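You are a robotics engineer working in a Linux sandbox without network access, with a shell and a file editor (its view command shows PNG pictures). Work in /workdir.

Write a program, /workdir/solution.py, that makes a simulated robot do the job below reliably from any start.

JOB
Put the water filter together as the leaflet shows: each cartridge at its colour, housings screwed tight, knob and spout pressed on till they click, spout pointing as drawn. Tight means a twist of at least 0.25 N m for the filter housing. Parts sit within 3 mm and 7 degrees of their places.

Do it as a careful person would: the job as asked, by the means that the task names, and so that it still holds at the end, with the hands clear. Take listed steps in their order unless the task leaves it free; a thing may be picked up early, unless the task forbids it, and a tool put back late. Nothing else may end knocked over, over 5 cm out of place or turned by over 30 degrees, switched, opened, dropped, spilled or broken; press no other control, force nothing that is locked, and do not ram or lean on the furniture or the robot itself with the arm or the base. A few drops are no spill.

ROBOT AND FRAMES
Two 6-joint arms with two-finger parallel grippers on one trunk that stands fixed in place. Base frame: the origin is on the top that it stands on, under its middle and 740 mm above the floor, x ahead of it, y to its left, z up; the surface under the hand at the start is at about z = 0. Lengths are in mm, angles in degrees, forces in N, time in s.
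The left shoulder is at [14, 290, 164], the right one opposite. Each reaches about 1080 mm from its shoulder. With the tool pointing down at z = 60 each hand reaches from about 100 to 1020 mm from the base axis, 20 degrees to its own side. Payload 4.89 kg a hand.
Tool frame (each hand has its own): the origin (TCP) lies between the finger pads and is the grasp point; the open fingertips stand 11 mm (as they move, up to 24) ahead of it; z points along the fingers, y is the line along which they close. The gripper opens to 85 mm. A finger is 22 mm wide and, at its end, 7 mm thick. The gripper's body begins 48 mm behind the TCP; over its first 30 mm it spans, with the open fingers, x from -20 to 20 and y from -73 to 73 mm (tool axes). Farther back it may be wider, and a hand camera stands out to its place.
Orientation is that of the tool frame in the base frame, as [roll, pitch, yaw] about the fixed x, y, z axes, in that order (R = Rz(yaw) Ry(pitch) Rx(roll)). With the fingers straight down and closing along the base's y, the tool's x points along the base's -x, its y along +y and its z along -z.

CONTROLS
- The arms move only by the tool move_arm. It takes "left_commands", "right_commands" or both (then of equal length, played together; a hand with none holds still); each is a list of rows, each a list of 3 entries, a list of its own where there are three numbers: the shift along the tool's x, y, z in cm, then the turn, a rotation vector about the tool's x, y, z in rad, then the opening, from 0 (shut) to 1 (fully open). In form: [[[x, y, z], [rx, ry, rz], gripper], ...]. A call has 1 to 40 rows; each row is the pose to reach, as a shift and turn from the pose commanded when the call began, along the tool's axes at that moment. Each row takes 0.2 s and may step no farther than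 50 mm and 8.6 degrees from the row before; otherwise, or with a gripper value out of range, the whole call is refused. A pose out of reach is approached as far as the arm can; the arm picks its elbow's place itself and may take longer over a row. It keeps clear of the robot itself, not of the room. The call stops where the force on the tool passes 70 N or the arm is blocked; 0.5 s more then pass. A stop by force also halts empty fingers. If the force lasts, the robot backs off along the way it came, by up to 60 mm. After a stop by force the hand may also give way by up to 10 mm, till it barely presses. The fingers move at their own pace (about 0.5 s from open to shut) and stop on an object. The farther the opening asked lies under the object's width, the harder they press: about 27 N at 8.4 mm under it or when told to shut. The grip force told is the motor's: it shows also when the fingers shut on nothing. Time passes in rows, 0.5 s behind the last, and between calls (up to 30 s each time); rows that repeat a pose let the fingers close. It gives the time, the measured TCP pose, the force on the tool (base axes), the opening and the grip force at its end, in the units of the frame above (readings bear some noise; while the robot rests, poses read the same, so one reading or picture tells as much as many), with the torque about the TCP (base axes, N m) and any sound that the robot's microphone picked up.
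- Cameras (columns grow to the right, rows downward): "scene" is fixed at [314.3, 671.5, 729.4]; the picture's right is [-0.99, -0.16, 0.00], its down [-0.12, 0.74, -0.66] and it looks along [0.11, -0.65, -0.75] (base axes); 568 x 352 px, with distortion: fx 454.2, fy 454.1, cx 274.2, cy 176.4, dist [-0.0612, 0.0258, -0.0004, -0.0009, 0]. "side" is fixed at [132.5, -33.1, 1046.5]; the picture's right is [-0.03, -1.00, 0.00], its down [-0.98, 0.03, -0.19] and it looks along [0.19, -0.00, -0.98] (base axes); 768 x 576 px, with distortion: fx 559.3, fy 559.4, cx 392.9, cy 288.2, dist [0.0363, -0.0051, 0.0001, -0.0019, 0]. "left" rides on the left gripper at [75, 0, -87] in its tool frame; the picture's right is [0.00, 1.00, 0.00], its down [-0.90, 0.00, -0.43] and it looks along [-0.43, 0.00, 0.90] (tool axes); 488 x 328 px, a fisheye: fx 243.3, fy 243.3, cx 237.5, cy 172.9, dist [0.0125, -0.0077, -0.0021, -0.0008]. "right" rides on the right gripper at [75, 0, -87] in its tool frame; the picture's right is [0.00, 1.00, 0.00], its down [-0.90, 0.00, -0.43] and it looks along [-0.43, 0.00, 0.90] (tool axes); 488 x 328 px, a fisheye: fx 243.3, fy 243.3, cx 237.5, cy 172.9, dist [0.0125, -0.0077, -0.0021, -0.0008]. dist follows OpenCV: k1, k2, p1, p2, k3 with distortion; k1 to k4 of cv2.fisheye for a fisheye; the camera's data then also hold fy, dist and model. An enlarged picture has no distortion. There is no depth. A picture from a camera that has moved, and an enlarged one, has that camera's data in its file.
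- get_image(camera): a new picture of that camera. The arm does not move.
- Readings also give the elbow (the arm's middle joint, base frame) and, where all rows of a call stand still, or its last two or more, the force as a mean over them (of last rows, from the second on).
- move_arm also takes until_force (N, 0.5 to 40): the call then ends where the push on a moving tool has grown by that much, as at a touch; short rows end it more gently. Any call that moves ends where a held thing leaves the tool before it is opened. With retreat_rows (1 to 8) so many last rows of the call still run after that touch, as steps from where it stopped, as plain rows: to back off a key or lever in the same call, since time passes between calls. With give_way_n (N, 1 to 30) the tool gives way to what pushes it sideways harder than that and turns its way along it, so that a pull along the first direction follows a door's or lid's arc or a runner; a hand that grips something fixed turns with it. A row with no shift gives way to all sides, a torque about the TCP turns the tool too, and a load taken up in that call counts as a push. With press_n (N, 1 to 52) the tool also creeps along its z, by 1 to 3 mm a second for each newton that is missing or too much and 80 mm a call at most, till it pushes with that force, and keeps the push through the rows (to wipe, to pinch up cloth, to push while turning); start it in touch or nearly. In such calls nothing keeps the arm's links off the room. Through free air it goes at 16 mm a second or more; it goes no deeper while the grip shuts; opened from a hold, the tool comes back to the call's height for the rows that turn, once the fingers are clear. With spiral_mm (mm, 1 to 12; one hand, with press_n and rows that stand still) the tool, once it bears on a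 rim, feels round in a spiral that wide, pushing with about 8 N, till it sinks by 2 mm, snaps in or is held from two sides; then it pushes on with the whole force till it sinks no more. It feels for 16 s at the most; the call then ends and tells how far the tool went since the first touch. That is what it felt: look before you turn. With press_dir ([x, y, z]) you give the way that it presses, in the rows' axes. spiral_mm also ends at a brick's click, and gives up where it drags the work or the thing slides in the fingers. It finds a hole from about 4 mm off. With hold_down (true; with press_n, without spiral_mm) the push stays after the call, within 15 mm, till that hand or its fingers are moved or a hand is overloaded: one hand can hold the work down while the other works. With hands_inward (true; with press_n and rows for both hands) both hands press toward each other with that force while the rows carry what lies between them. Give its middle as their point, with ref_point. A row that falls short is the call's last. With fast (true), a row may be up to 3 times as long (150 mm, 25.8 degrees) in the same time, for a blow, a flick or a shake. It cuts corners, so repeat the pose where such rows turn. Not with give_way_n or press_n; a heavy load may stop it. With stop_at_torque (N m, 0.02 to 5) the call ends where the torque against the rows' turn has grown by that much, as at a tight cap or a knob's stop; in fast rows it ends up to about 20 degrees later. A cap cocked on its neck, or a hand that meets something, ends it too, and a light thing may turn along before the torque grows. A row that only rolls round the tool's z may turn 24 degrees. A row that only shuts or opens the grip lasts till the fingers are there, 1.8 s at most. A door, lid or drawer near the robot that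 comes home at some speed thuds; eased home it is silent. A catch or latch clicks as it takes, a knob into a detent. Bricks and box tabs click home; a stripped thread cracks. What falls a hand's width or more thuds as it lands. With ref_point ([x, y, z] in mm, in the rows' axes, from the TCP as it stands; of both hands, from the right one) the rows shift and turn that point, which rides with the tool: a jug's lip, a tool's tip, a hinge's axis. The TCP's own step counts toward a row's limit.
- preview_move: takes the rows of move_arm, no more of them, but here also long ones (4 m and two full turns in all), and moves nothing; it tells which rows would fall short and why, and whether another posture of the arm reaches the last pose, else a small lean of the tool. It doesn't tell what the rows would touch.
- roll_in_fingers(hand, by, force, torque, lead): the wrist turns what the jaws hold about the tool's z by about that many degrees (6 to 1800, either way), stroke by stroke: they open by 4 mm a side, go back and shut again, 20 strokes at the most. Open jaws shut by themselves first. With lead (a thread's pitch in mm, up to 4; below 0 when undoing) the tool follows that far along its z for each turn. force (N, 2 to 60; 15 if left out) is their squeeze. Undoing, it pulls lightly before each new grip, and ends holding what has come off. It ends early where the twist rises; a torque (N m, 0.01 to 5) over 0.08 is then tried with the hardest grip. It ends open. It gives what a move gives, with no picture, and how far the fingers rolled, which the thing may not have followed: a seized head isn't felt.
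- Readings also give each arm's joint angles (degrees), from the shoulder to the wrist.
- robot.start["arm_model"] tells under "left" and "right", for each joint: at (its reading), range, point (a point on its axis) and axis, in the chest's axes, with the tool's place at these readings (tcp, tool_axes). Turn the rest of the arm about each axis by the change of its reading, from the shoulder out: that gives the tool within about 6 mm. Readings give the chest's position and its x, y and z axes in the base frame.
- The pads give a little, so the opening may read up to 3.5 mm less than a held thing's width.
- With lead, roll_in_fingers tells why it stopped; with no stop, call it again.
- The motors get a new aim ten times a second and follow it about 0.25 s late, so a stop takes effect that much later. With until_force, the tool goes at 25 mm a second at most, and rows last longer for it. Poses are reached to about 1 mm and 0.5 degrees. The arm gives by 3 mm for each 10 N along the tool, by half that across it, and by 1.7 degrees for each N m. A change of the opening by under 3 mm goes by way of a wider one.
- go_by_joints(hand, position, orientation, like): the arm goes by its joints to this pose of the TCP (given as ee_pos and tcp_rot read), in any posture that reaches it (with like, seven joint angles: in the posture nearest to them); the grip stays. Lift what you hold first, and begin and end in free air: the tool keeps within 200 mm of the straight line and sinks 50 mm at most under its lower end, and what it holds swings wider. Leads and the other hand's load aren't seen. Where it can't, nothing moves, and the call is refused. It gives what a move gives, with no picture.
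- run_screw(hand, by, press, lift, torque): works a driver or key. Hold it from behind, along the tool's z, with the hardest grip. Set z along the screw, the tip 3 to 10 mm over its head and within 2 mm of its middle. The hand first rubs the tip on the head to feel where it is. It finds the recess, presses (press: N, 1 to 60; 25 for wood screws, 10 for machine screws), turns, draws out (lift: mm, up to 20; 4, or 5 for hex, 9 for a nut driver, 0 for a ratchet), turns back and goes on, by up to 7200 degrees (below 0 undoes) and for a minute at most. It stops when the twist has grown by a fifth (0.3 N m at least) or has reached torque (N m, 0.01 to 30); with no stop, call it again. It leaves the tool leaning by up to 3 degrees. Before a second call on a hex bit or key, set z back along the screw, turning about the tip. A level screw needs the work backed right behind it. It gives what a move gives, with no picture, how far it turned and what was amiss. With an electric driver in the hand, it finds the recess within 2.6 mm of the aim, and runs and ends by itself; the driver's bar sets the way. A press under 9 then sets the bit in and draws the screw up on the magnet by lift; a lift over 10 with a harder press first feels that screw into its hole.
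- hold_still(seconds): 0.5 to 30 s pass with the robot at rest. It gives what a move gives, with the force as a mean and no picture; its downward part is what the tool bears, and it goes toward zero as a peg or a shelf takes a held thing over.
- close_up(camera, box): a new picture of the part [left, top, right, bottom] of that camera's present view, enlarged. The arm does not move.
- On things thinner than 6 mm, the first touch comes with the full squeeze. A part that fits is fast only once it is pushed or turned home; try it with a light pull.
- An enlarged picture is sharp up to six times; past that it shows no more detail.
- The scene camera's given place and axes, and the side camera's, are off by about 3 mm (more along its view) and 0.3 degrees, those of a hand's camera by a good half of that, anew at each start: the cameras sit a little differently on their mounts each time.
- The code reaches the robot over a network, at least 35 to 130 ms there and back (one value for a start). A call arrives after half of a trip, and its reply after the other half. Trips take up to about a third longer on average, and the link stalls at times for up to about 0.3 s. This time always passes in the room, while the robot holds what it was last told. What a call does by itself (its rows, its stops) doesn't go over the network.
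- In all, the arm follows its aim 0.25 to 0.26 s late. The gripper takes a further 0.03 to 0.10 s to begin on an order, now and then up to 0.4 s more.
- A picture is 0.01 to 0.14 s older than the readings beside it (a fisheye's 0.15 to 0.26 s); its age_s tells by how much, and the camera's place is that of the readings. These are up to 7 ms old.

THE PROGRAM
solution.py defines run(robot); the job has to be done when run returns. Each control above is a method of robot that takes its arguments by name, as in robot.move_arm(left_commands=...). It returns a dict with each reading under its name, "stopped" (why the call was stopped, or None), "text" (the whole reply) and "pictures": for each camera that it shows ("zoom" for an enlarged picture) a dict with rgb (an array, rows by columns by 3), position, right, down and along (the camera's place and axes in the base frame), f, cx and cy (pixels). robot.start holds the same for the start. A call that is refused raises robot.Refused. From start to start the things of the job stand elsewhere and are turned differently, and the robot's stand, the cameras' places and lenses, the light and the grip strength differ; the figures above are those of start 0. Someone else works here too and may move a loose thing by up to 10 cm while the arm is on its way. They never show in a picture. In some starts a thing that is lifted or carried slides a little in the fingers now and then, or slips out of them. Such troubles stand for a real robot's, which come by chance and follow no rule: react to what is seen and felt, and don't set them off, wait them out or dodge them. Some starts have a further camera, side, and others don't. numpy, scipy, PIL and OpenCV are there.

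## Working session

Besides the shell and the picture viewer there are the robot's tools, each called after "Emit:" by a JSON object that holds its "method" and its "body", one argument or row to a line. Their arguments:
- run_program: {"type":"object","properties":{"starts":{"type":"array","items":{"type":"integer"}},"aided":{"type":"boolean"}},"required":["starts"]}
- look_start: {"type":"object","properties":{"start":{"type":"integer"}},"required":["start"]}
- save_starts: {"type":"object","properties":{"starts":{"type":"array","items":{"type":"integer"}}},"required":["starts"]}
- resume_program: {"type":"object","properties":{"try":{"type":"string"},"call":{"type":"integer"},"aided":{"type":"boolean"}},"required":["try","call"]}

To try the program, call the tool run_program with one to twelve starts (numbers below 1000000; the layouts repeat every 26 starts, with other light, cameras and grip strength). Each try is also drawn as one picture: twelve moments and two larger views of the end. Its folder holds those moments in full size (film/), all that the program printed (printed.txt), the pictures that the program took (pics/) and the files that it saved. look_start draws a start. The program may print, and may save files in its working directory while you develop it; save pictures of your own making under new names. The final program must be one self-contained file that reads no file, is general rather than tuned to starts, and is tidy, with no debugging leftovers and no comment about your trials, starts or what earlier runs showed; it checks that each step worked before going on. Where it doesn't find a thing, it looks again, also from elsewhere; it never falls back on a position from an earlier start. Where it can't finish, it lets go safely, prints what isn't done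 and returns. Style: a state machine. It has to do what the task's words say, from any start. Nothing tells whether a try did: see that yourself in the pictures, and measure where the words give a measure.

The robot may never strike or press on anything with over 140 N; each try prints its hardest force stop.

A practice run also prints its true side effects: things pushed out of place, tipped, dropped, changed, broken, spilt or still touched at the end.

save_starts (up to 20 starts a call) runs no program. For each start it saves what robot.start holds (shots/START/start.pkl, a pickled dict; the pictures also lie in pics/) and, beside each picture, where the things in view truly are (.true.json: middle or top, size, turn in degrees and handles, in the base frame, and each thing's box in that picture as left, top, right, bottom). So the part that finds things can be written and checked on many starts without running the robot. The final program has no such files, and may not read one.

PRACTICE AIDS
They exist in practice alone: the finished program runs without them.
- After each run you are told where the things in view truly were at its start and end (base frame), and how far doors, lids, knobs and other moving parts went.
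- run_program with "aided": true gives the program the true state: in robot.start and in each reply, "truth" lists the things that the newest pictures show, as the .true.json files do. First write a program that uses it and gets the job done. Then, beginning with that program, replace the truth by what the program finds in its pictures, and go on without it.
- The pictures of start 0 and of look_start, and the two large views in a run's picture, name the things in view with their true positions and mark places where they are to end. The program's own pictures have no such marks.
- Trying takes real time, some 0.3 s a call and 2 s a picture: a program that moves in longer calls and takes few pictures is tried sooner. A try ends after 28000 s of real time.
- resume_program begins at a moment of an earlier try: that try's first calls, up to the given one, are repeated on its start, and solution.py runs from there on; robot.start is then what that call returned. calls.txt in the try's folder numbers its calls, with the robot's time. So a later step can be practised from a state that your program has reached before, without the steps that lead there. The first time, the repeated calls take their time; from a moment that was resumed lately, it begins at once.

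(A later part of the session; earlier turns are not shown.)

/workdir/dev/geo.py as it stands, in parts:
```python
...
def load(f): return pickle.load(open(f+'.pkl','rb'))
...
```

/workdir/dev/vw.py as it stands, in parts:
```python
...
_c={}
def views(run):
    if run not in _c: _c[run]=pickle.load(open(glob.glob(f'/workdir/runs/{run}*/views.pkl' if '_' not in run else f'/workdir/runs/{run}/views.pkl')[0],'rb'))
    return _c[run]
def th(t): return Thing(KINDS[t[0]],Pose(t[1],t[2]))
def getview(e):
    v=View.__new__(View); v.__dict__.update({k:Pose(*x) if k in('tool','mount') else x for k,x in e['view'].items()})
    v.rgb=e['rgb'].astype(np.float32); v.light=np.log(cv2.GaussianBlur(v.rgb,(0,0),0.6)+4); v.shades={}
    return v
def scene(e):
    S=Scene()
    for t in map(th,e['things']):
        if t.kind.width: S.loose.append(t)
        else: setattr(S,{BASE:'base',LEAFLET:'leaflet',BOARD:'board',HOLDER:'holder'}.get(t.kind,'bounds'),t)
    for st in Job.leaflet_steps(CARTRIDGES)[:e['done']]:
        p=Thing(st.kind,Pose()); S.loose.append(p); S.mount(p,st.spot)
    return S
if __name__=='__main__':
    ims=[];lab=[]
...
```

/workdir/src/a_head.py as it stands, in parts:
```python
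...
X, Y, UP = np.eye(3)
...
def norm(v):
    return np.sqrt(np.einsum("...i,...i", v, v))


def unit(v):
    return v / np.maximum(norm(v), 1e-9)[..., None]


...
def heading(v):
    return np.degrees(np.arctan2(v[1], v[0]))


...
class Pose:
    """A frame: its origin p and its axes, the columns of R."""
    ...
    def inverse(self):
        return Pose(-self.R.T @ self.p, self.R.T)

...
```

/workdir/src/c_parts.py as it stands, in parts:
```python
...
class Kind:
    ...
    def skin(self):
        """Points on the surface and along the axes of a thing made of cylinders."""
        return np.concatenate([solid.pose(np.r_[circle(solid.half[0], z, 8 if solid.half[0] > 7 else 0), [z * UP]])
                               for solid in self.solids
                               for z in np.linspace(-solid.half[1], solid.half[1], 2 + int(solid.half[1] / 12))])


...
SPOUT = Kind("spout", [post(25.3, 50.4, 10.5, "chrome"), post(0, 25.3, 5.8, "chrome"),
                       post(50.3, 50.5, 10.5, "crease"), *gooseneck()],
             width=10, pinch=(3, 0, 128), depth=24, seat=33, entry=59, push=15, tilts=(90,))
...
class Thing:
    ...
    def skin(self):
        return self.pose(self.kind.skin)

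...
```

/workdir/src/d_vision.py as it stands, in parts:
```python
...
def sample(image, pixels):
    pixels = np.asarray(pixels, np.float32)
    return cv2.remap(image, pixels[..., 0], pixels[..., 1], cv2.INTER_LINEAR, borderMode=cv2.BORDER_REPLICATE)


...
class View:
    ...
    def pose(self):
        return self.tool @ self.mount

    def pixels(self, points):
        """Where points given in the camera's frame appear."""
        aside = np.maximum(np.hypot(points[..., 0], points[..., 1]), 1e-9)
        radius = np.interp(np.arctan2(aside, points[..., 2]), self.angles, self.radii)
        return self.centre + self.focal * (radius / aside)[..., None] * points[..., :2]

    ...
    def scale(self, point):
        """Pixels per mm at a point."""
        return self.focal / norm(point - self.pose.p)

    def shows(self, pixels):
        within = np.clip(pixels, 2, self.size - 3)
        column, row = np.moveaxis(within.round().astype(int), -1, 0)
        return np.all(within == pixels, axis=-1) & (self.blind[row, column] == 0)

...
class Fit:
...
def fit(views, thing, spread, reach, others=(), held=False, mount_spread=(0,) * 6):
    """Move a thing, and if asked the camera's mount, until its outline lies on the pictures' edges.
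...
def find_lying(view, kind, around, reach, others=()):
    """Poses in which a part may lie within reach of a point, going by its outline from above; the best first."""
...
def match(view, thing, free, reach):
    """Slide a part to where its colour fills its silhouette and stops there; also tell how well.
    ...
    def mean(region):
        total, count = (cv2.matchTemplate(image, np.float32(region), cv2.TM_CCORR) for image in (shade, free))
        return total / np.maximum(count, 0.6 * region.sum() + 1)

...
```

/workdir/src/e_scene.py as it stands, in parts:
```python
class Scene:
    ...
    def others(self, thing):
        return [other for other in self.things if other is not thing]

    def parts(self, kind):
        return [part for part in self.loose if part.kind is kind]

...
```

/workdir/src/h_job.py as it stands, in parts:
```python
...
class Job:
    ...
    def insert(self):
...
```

View /tmp/m.png

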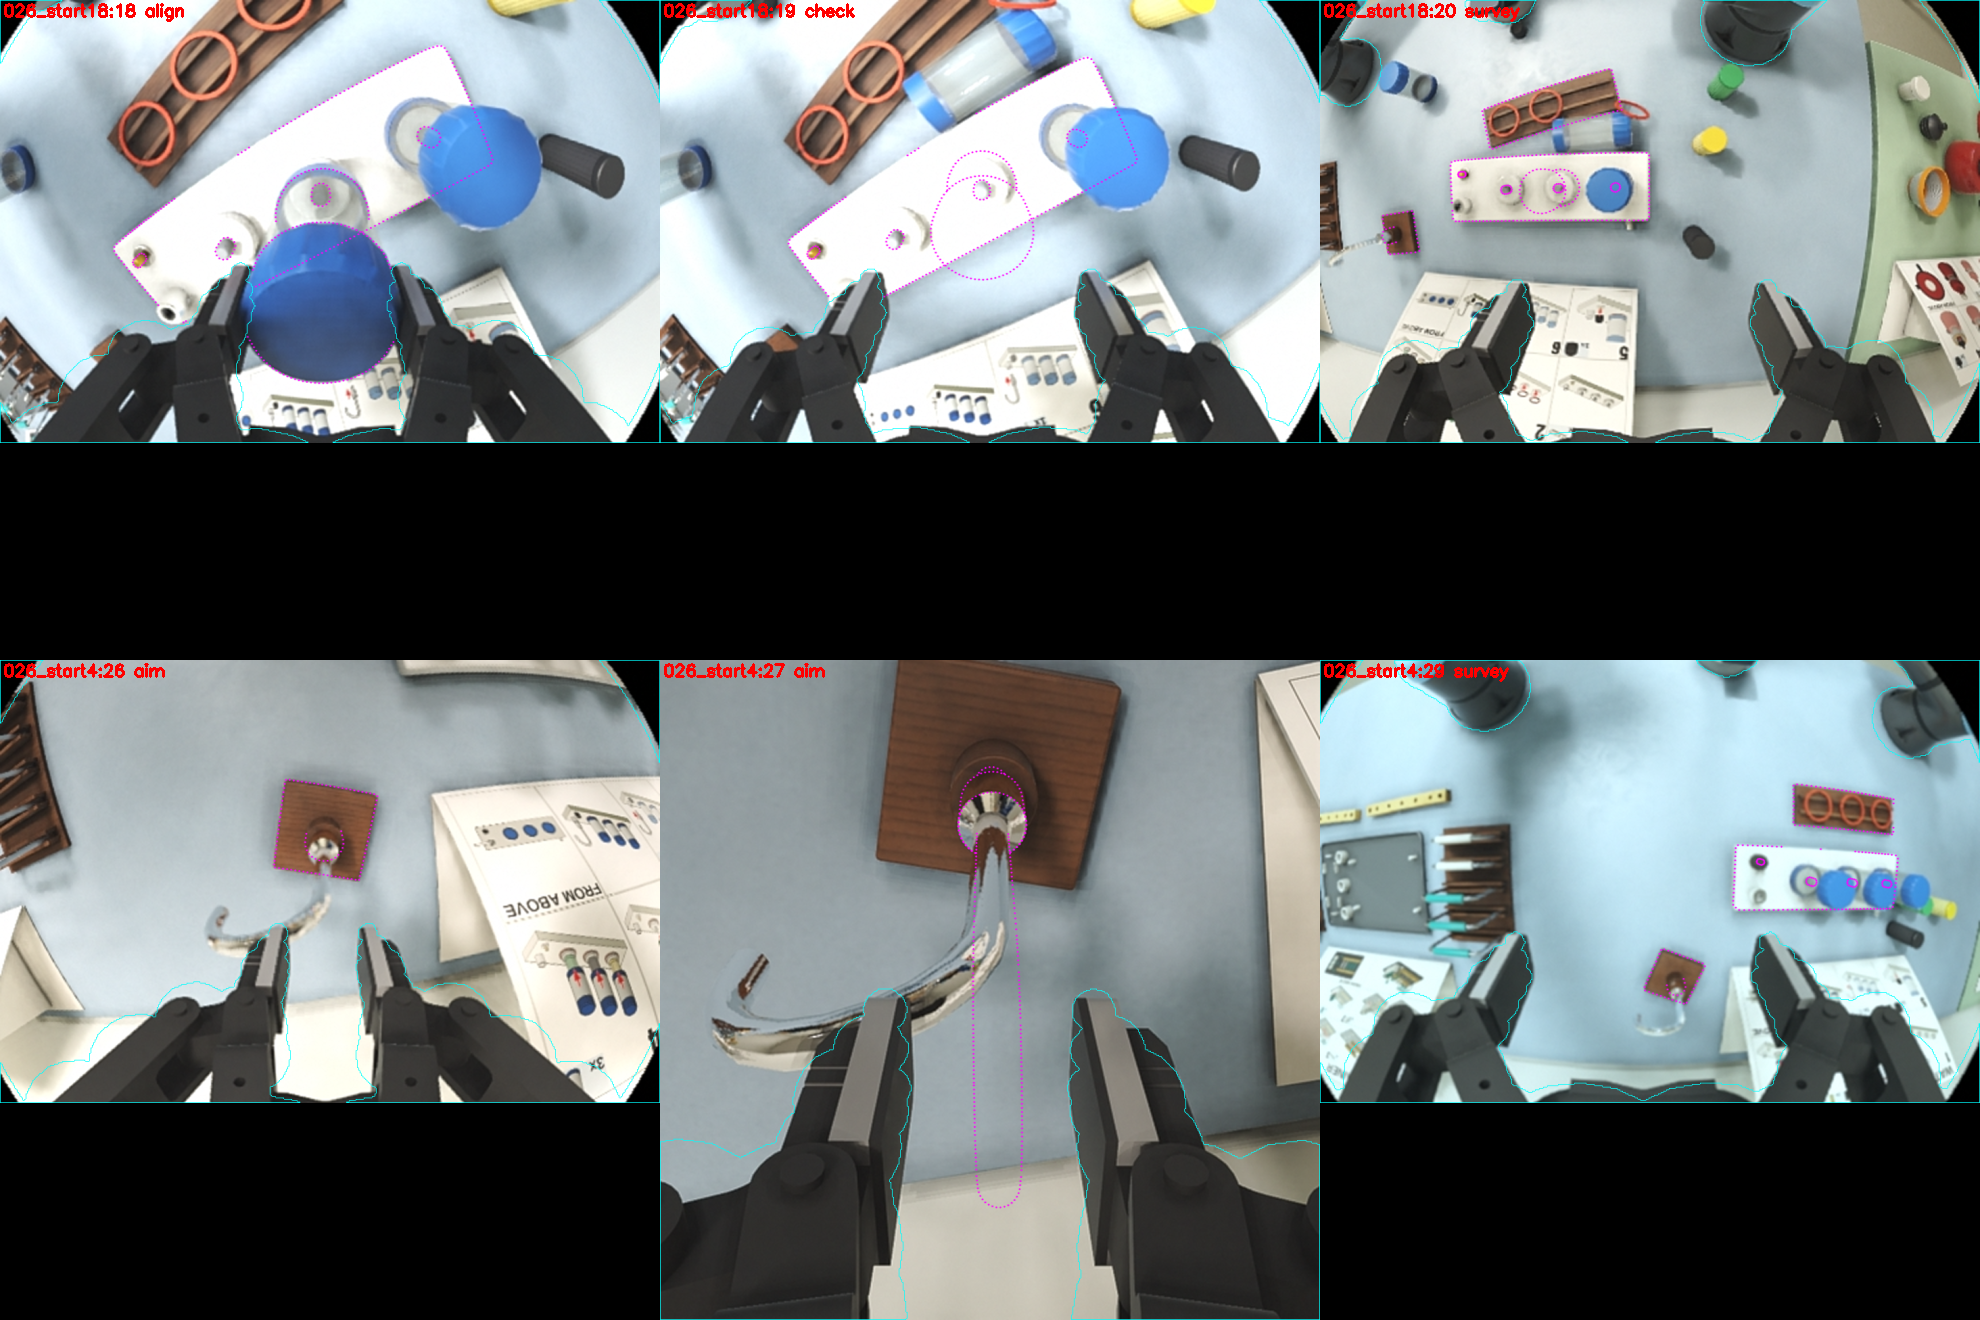

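```bash
cd /workdir && cat > dev/t17.py <<'EOF'
from vw import *
import re,os
E=[]
for f in sorted(glob.glob('/workdir/runs/0[12]*/views.pkl')):
    run=f.split('/')[-2]
    if run<'017': continue
    V=pickle.load(open(f,'rb'))
    T=next((t for e in V[:4] for t in e['truth'] if t['name']=='filter spout'),None)
    P=next((t for e in V[:8] if e['state']=='calibrate' for t in e['things'] if t[0]=='spout'),None)
    if T and P: 
        d=(heading(P[2][:,0])-T['yaw']+180)%360-180; E.append(round(d))
        if abs(d)>12: print(run,round(d))
print(len(E),np.percentile(np.abs(E),[50,90,100]))
rows=[]
for f in sorted(glob.glob('/workdir/runs/02[3-6]*/log.txt')):
    s=open(f).read()
    for m in re.finditer(r'GRASP \[\d housing sb0\].*?\n.*?\n.*?\n.*?\[[^\]]*, ([\d.]+)\] \[.*?HELD sup ([\d.]+).*?moved \[([^\]]*)\] turned ([\d.]+) err \[([^\]]*)\].*?INSERT[^\n]*\n[^\n]*\n[^\n]*\n[^\n]*\[[^\],]*, [^\],]*, ([\d.]+)\] \[[^\n]*\n(\w+)',s,re.S):
        rows.append((f.split('/')[-2],float(m[6])-float(m[1]),float(m[2]),norm(np.array(m[3].split(),float)[:2]),float(m[4]),norm(np.array(m[5].split(),float)[:2]),m[7]))
print(len(rows),'foot',np.percentile([r[1] for r in rows],[0,10,50,90,100]),'err',np.percentile([r[5] for r in rows],[50,90,100]))
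for r in rows:
    if r[1]>46 or r[5]>1.8 or r[6]!='SCREW': print(r[0],np.round(r[1:6],1),r[6])
EOF
python3 dev/t17.py
```

```text
022_start27 -157
025_start4 -93
026_start4 -93
72 [  2.   4. 157.]
89 foot [43.5  43.8  44.   44.32 50.6 ] err [1.06 1.62 3.  ]
023_start0 [44.   0.5  0.6  0.1  1.2] RELEASE
023_start15 [44.3  0.6  0.8  0.1  1.2] RELEASE
023_start16 [50.6  0.6  1.   0.2  1.5] SCREW
023_start16 [44.   0.5  0.7  0.3  1.8] RELEASE
023_start17 [44.   0.5  1.   0.2  0.9] RELEASE
023_start18 [44.3  0.5  1.6  0.1  1.6] RELEASE
025_start1 [43.7  0.5  1.   0.   0.3] RELEASE
026_start1 [44.1  0.5  0.4  0.1  0.8] RELEASE
026_start10 [44.1  0.4  1.3  0.1  0.5] RELEASE
026_start10 [43.8  0.4  1.1  0.   0.3] RELEASE
026_start18 [43.9  0.4  0.3  0.1  1.9] SCREW
026_start18 [47.5  0.4  3.9  2.2  2.6] RELEASE
026_start2 [44.   0.4  4.   2.2  3. ] SCREW
026_start2 [44.2  0.4  4.3  2.3  2.2] SCREW
```

```bash
cd /workdir && python3 - <<'EOF'
import re,glob,numpy as np
for f in sorted(glob.glob('/workdir/runs/026*/log.txt')):
    st='';out=[];on=False
    for l in open(f):
        if re.match(r'[A-Z_]+ \[',l): st=l.split()[0]; on|=st=='TRACE'
        m=re.match(r'\s+fit v(\d+) spout( HELD)? sup ([\d.]+) ev (-?\d+).*?(?:err \[([^\]]*)\] tilt ([\d.]+)/(\d+))?\s+\(\d+\)',l)
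        if m and on: out.append('%s%s:%s/%s/%s'%(st[:2].lower(),m[1],m[3][1:],m[4],'%.0f'%np.linalg.norm(np.array(m[5].split(),float)) if m[5] else '?'))
    print(f.split('/')[-2],' '.join(out[:34]))
EOF
```

```text
026_start1 tr38:.62/65/4 in42:.58/124/2 ai44:.45/58/2 al46:.37/63/2 al48:.35/62/2 al52:.56/71/3 al54:.54/87/3 al56:.40/61/6 al58:.56/69/4 al60:.56/87/5 al64:.29/58/8 al66:.58/74/6 al68:.35/59/13 al72:.28/53/12 al74:.39/61/13 al76:.52/63/27 al78:.39/43/26 al82:.41/36/27
026_start10 tr36:.35/19/224 tr38:.37/22/265 in42:.19/18/301 tr46:.19/21/337 tr48:.39/29/256 tr50:.20/17/158 tr52:.51/21/324 in56:.25/8/281 tr60:.29/20/329 tr62:.36/30/263 tr64:.16/16/161 tr66:.40/24/329 tr68:.32/10/112 tr72:.17/14/341 tr74:.44/31/271 tr76:.17/20/159 tr78:.40/18/333 tr80:.30/14/111 tr84:.20/21/332 tr86:.44/30/270 in90:.26/16/265 tr94:.31/17/185 tr96:.27/28/335 tr98:.11/-11/396 tr100:.45/17/117 in104:.12/-23/125 tr108:.31/19/227 tr110:.38/31/325 in114:.25/18/335 ai116:.19/-2/335 tr120:.27/21/338 tr122:.47/34/327 tr124:.31/24/155 tr126:.46/28/332
026_start15 tr32:.40/44/20 in36:.39/63/7 ai38:.37/37/8 al40:.49/92/10 al42:.40/77/14 al44:.52/90/13 al46:.54/96/10 al48:.54/95/11
026_start18 
026_start2 tr37:.60/39/14 in41:.57/72/9 tr45:.66/29/4 in49:.61/61/2 tr53:.46/35/4 in57:.66/89/3 tr61:.78/80/4 in65:.51/113/2 tr69:.67/77/8 in73:.52/96/6 tr77:.60/62/5 in81:.52/93/2 ai83:.53/36/1 al85:.63/49/2 al87:.62/49/4 al89:.63/61/4 al91:.52/65/5
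026_start21 tr31:.36/6/230 tr35:.18/16/387 tr37:.30/25/319 tr39:.60/65/12 in43:.36/66/16 ai45:.29/27/16 al47:.25/58/15 al49:.26/59/15 al52:.33/58/16 al54:.34/62/16 al56:.23/60/16 al59:.35/59/13 al61:.27/60/16 al63:.28/57/14 al66:.35/60/17 al68:.29/63/15 al70:.22/59/16
026_start23 tr32:.35/17/149 in36:.20/12/153 tr40:.34/6/220 tr42:.38/14/93 in46:.30/35/21 ai48:.07/-11/21 tr52:.25/7/198 tr54:.40/16/103 tr58:.20/14/245 tr60:.09/-16/291 tr62:.40/31/16 in66:.33/39/13 ai68:.09/-1/10 tr72:.20/15/303 tr74:.43/18/98 in78:.36/24/102 tr82:.20/9/207 tr84:.60/56/1 in88:.62/117/3 ai90:.60/70/3 al92:.66/88/5 al94:.61/90/6 al96:.60/87/6 al98:.61/93/7 al100:.56/85/3 al104:.59/81/6 al106:.55/71/5 al108:.57/76/5 al110:.56/78/6 al112:.48/71/10 al114:.49/71/10
026_start4 tr31:.16/18/245 tr33:.29/31/499 tr35:.25/25/291 tr37:.15/9/340 tr39:.26/9/98 tr43:.46/10/226 tr47:.46/44/105 in51:.25/4/99 tr56:.35/18/294 in60:.19/27/301 tr64:.32/11/355 tr66:.36/21/68 tr70:.27/14/207 tr72:.39/19/117 tr76:.19/12/343 tr78:.36/22/62 tr82:.17/19/357 tr84:.27/20/77 tr86:.29/16/63 tr88:.34/17/84 tr92:.42/17/299 tr94:.33/29/120 tr96:.65/20/72 in100:.14/13/31 tr104:.10/14/296 tr106:.38/30/123 in110:.16/26/121 tr114:.19/12/159 tr116:.14/8/127 tr118:.35/18/86 in122:.16/16/48 tr126:.26/25/156 tr128:.40/34/126 tr130:.39/25/81
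026_start6 tr31:.17/25/259 tr33:.25/27/428 tr35:.28/19/288 tr37:.63/27/224 in41:.24/14/229 tr45:.21/22/266 tr47:.47/35/446 in51:.30/33/454 ai53:.15/20/454 tr57:.24/26/246 tr59:.27/22/273 tr61:.35/15/291 in65:.28/31/293 ai67:.13/3/294 tr71:.10/16/276 tr73:.51/35/451 tr75:.40/22/291 tr77:.34/26/242 tr79:.58/69/11 in83:.43/81/7 ai85:.30/22/7 al87:.60/94/3 al89:.60/91/2
026_start7 tr32:.10/23/359 tr34:.30/25/494 tr36:.22/20/313 tr38:.63/69/15 in42:.49/88/5 ai44:.44/63/5 al46:.49/81/8 al48:.46/74/7 al50:.51/92/12 al52:.47/80/13
```

```bash
cd /workdir && python3 dev/vw.py 5 390 026_start10:36 026_start10:38 026_start10:46 026_start10:48 026_start10:50 026_start6:31 026_start6:33 026_start6:35 026_start7:32 026_start7:38 026_start23:32 026_start23:40 026_start23:62 026_start21:31 026_start21:39 026_start15:32 026_start2:37 026_start4:31 026_start4:64 026_start1:38
```

```text
(no output)
```

View /tmp/m.png

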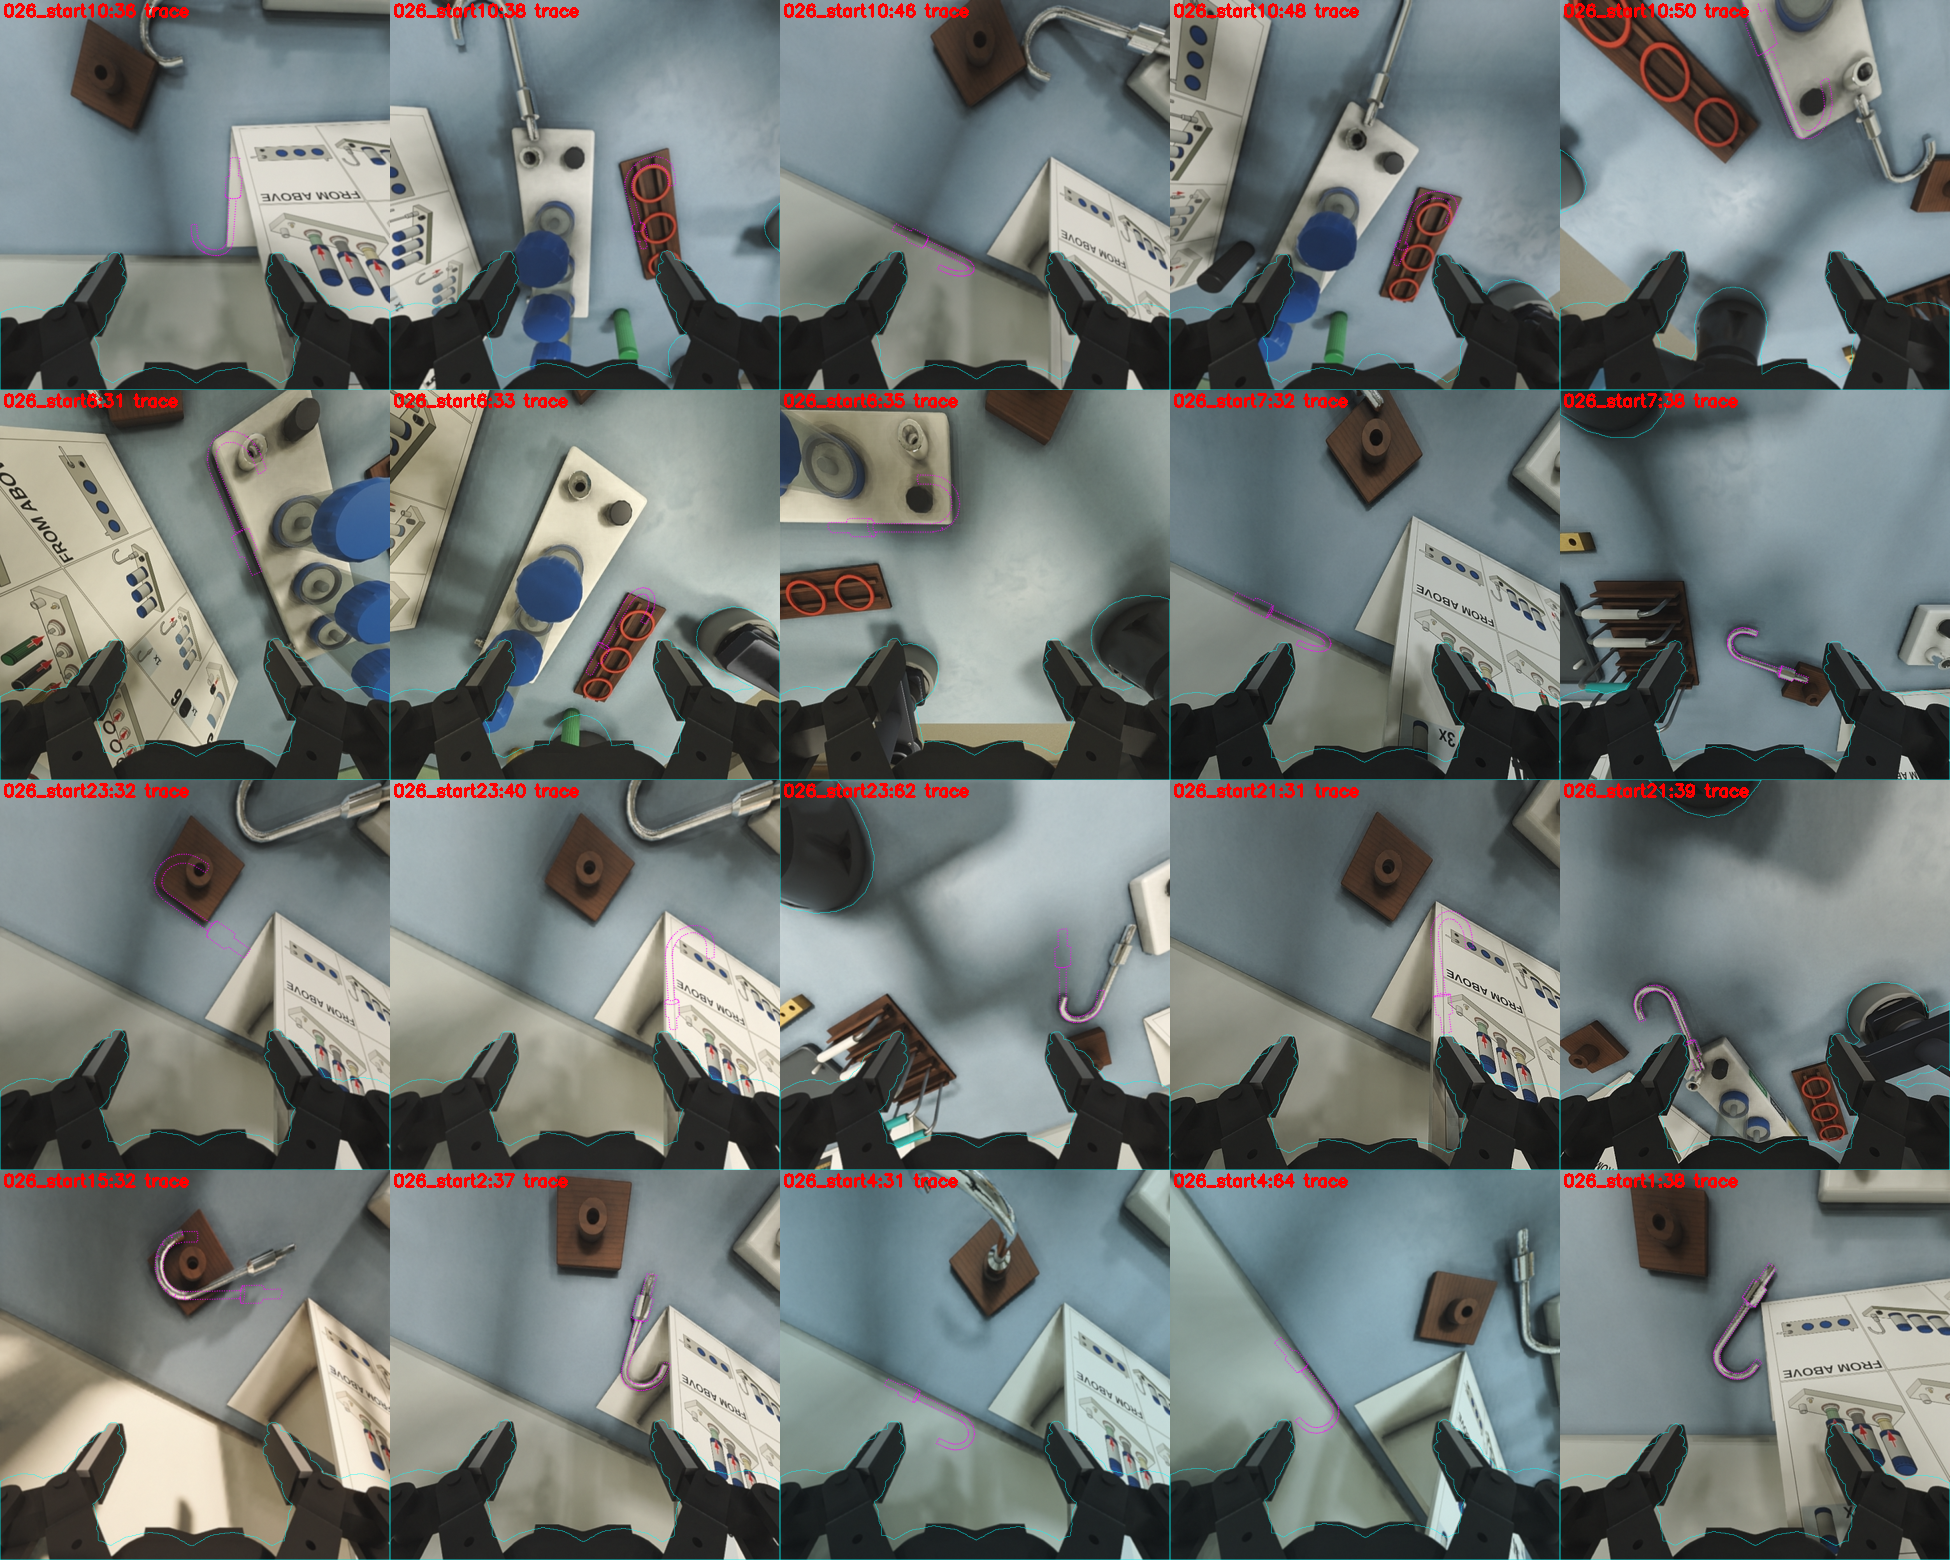

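```bash
cd /workdir && cat > dev/sp.py <<'EOF'
from vw import *
import time
def spine(kind):
    rows = [(*solid.pose(z * UP), *solid.pose.axis, solid.half[0]) for solid in kind.solids if solid.colour == "chrome"
            for count in [round(solid.half[1] / 3)] for z in (np.arange(count) * 2 + 1 - count) * solid.half[1] / count]
    return np.hsplit(np.array(rows), (3, 6))
SPINE=spine(SPOUT)
PAR=dict(g=0.02,wmin=0.5,n=1500,keep=60,pre=0.35)
def edge_field(view, point, blur):
    key=(blur,PAR['g'],PAR['pre'])
    if key not in view.shades:
        density = view.scale(point)
        image=cv2.GaussianBlur(view.light, (0, 0), PAR['pre'] * density)
        across, down = (cv2.Sobel(image, cv2.CV_32F, *order) / 8 * density for order in ((1, 0), (0, 1)))
        doubled = np.stack([across ** 2 - down ** 2, 2 * across * down], axis=-1).mean(axis=2)
        field = doubled / (norm(doubled)[..., None] + PAR['g'] ** 2) * (view.blind == 0)[..., None]
        view.shades[key]=cv2.GaussianBlur(np.float32(field), (0, 0), blur * density)
    return view.shades[key]
def scores(views, places, axes, blur):
    points, ways, radii = SPINE
    total = 0
    for view in views:
        edges = edge_field(view, places.mean(axis=0), blur)
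        centres = view.pose.inverse()(places[:, None] + points @ axes.swapaxes(1, 2))
        aside = radii * unit(np.cross(ways @ axes.swapaxes(1, 2) @ view.pose.R, centres))
        sides = [view.pixels(centres + sign * aside) for sign in (1, -1)]
        x, y = np.moveaxis(unit(sides[0] - sides[1]), -1, 0)
        doubled = np.stack([x * x - y * y, 2 * x * y], axis=-1)
        a, b = ((sample(edges, side) * doubled).sum(axis=-1) * view.shows(side) for side in sides)
        total = total + ((1-PAR['wmin'])*(a + b)/2 + PAR['wmin']*np.minimum(a, b)).mean(axis=1)
    return total/len(views)
def anneal(views, guesses, schedule=((8,2),(6,2),(5,1.5),(4,1.5),(3,1),(2,1),(1.5,0.7),(1,0.7))):
    rng = np.random.default_rng(0)
    middle = SPINE[0].mean(axis=0); skin=SPOUT.skin
    places, axes = np.array([g.p for g in guesses]), np.array([g.R for g in guesses])
    for spread, blur in schedule:
        picks = rng.integers(len(places), size=PAR['n'])
        amount = spread * rng.random((len(picks), 1))**.5
        turned = axes[picks] @ Rotation.from_rotvec(rng.normal(size=(len(picks), 3)) * amount * (0.8, 0.8, 2.5), degrees=True).as_matrix()
        moved = places[picks] + (axes[picks] - turned) @ middle + rng.normal(size=(len(picks), 3)) * amount
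        places, axes = np.r_[places, moved], np.r_[axes, turned]
        lowest = (places[:, 2:] + axes[:, 2] @ skin.T).min(axis=1)
        places[:,2] += np.clip(lowest, 0, 32) - lowest
        s = scores(views, places, axes, blur)
        best = np.argsort(-s)[:PAR['keep']]
        places, axes = places[best], axes[best]
    return s[best[0]], Pose(places[0], axes[0])
def tr(e): return next((t for t in e['truth'] if t['name']=='filter spout'),None)
def cases():
    import os
    if os.path.exists('/tmp/spc.pkl'): return pickle.load(open('/tmp/spc.pkl','rb'))
    out=[]
    for s in (1,2,4,6,7,10,15,21,23):
        run=f'026_start{s}'; V=views(run); seen=[]
        for i,e in enumerate(V):
            if e['state']=='inspect' and V[i-3]['state']=='inspect' and V[i-4]['state']!='inspect' and tr(e):
                T=tr(e); P=[t for t in e['things'] if t[0]=='spout'][0]
                if norm(th(P).pose((27.5,0,81))-T['centre'])<40: out.append((run,i,[V[i-2],e],T))
        _c.clear()
    pickle.dump(out,open('/tmp/spc.pkl','wb')); return out
from vw import _c
if __name__=='__main__':
    for a in sys.argv[2:]: k,v=a.split('='); PAR[k]=eval(v)
    for run,i,es,T in cases()[int(sys.argv[1])::2]:
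        Z=[getview(e) for e in es]; S=scene(es[1]); part=S.parts(SPOUT)[0]; O=S.others(part); t0=time.time()
        g=find_lying(Z[1],SPOUT,part.middle,40,O)[:12]; t1=time.time()
        s,P=anneal(Z,g); t2=time.time()
        f=fit(Z,Thing(SPOUT,P),(2,2,2,2,2,4),2.5,O)
        print(run,i,'score %.2f err %.1f | fit sup %.2f ev %.0f err %s tilt %.0f/%d  %.1f+%.1fs'%(s,norm(P((27.5,0,81))-T['centre']),f.support,f.evidence,(f.pose((27.5,0,81))-T['centre']).round(1),f.pose.tilt,T['tilt'],t1-t0,t2-t1),flush=True)
EOF
export OMP_NUM_THREADS=1; python3 -c "
import sys; sys.path.insert(0,'dev')
import sp; print(len(sp.cases()))"; (python3 dev/sp.py 0 > /tmp/a0 2>&1 & python3 dev/sp.py 1 > /tmp/a1 2>&1; wait); cat /tmp/a0 /tmp/a1 | sort
```

```text
13
026_start1 42 score 0.72 err 1.8 | fit sup 0.59 ev 130 err [ 1.1 -0.3 -1.8] tilt 93/93  0.9+0.9s
026_start15 36 score 0.62 err 1.4 | fit sup 0.42 ev 90 err [0.7 0.6 0.2] tilt 90/90  1.1+0.9s
026_start2 41 score 0.55 err 2.6 | fit sup 0.64 ev 71 err [ 1.6 -0.  -0.6] tilt 93/91  0.9+1.0s
026_start2 49 score 0.66 err 3.1 | fit sup 0.59 ev 60 err [ 1.8  1.4 -0.4] tilt 91/91  0.9+0.8s
026_start2 57 score 0.71 err 4.2 | fit sup 0.66 ev 98 err [ 2.   2.6 -1.9] tilt 91/91  1.0+0.9s
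026_start2 65 score 0.71 err 1.3 | fit sup 0.51 ev 106 err [ 0.2 -0.9 -0. ] tilt 93/93  1.2+1.0s
026_start2 73 score 0.70 err 0.5 | fit sup 0.49 ev 91 err [ 0.2 -1.   0.6] tilt 93/93  1.0+1.0s
026_start2 81 score 0.70 err 2.6 | fit sup 0.41 ev 107 err [ 0.6 -2.   0.8] tilt 93/93  1.0+0.9s
026_start21 43 score 0.62 err 5.2 | fit sup 0.54 ev 103 err [ 0.   0.3 -4.7] tilt 105/105  1.2+0.9s
026_start23 66 score 0.52 err 16.3 | fit sup 0.35 ev 48 err [ -4.6 -12.6   9.4] tilt 104/93  0.9+0.9s
026_start23 88 score 0.71 err 4.4 | fit sup 0.47 ev 77 err [ 3.6  1.8 -0.5] tilt 94/93  0.9+0.8s
026_start6 83 score 0.69 err 1.1 | fit sup 0.47 ev 112 err [0.7 0.8 0.5] tilt 93/93  1.1+0.8s
026_start7 42 score 0.72 err 0.7 | fit sup 0.54 ev 125 err [-0.3  0.2 -0.1] tilt 98/98  1.0+1.1s
```

```bash
cd /workdir && wc -l src/*.py && ls dev && ls runs | tail -30
```

```text
  178 src/a_head.py
  127 src/b_kin.py
  142 src/c_parts.py
  421 src/d_vision.py
  208 src/e_scene.py
  270 src/f_arm.py
  184 src/g_plan.py
  470 src/h_job.py
 2000 total
ba.py
bk.py
bk2.py
build.sh
cal1.py
debug.py
ds.py
e1.py
e2.py
ed.py
eg.py
exp_survey.py
geo.py
h1.py
h2.py
holes_021.pkl
kin0.py
lay.py
lay2.py
lays.py
leaf.py
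lg.py
lib0.py
lib1.py
mont.py
names.py
plan2.py
plan_test.py
shape.py
sol_017_debug.py
sp.py
sp2.py
t.py
t1.py
t10.py
t11.py
t12.py
t13.py
t14.py
t15.py
t16.py
t17.py
t2.py
t3.py
t4.py
t5.py
t6.py
t7.py
t8.py
t9.py
vw.py
x_cfg.py
x_drop.py
x_sp.py
x_spout.py
023_start21
023_start22
023_start23
023_start24
023_start25
024_start1
024_start2
024_start3
025_start1
025_start10
025_start15
025_start18
025_start19
025_start2
025_start21
025_start23
025_start24
025_start4
025_start6
025_start7
026_start1
026_start10
026_start15
026_start18
026_start2
026_start21
026_start23
026_start4
026_start6
026_start7
```

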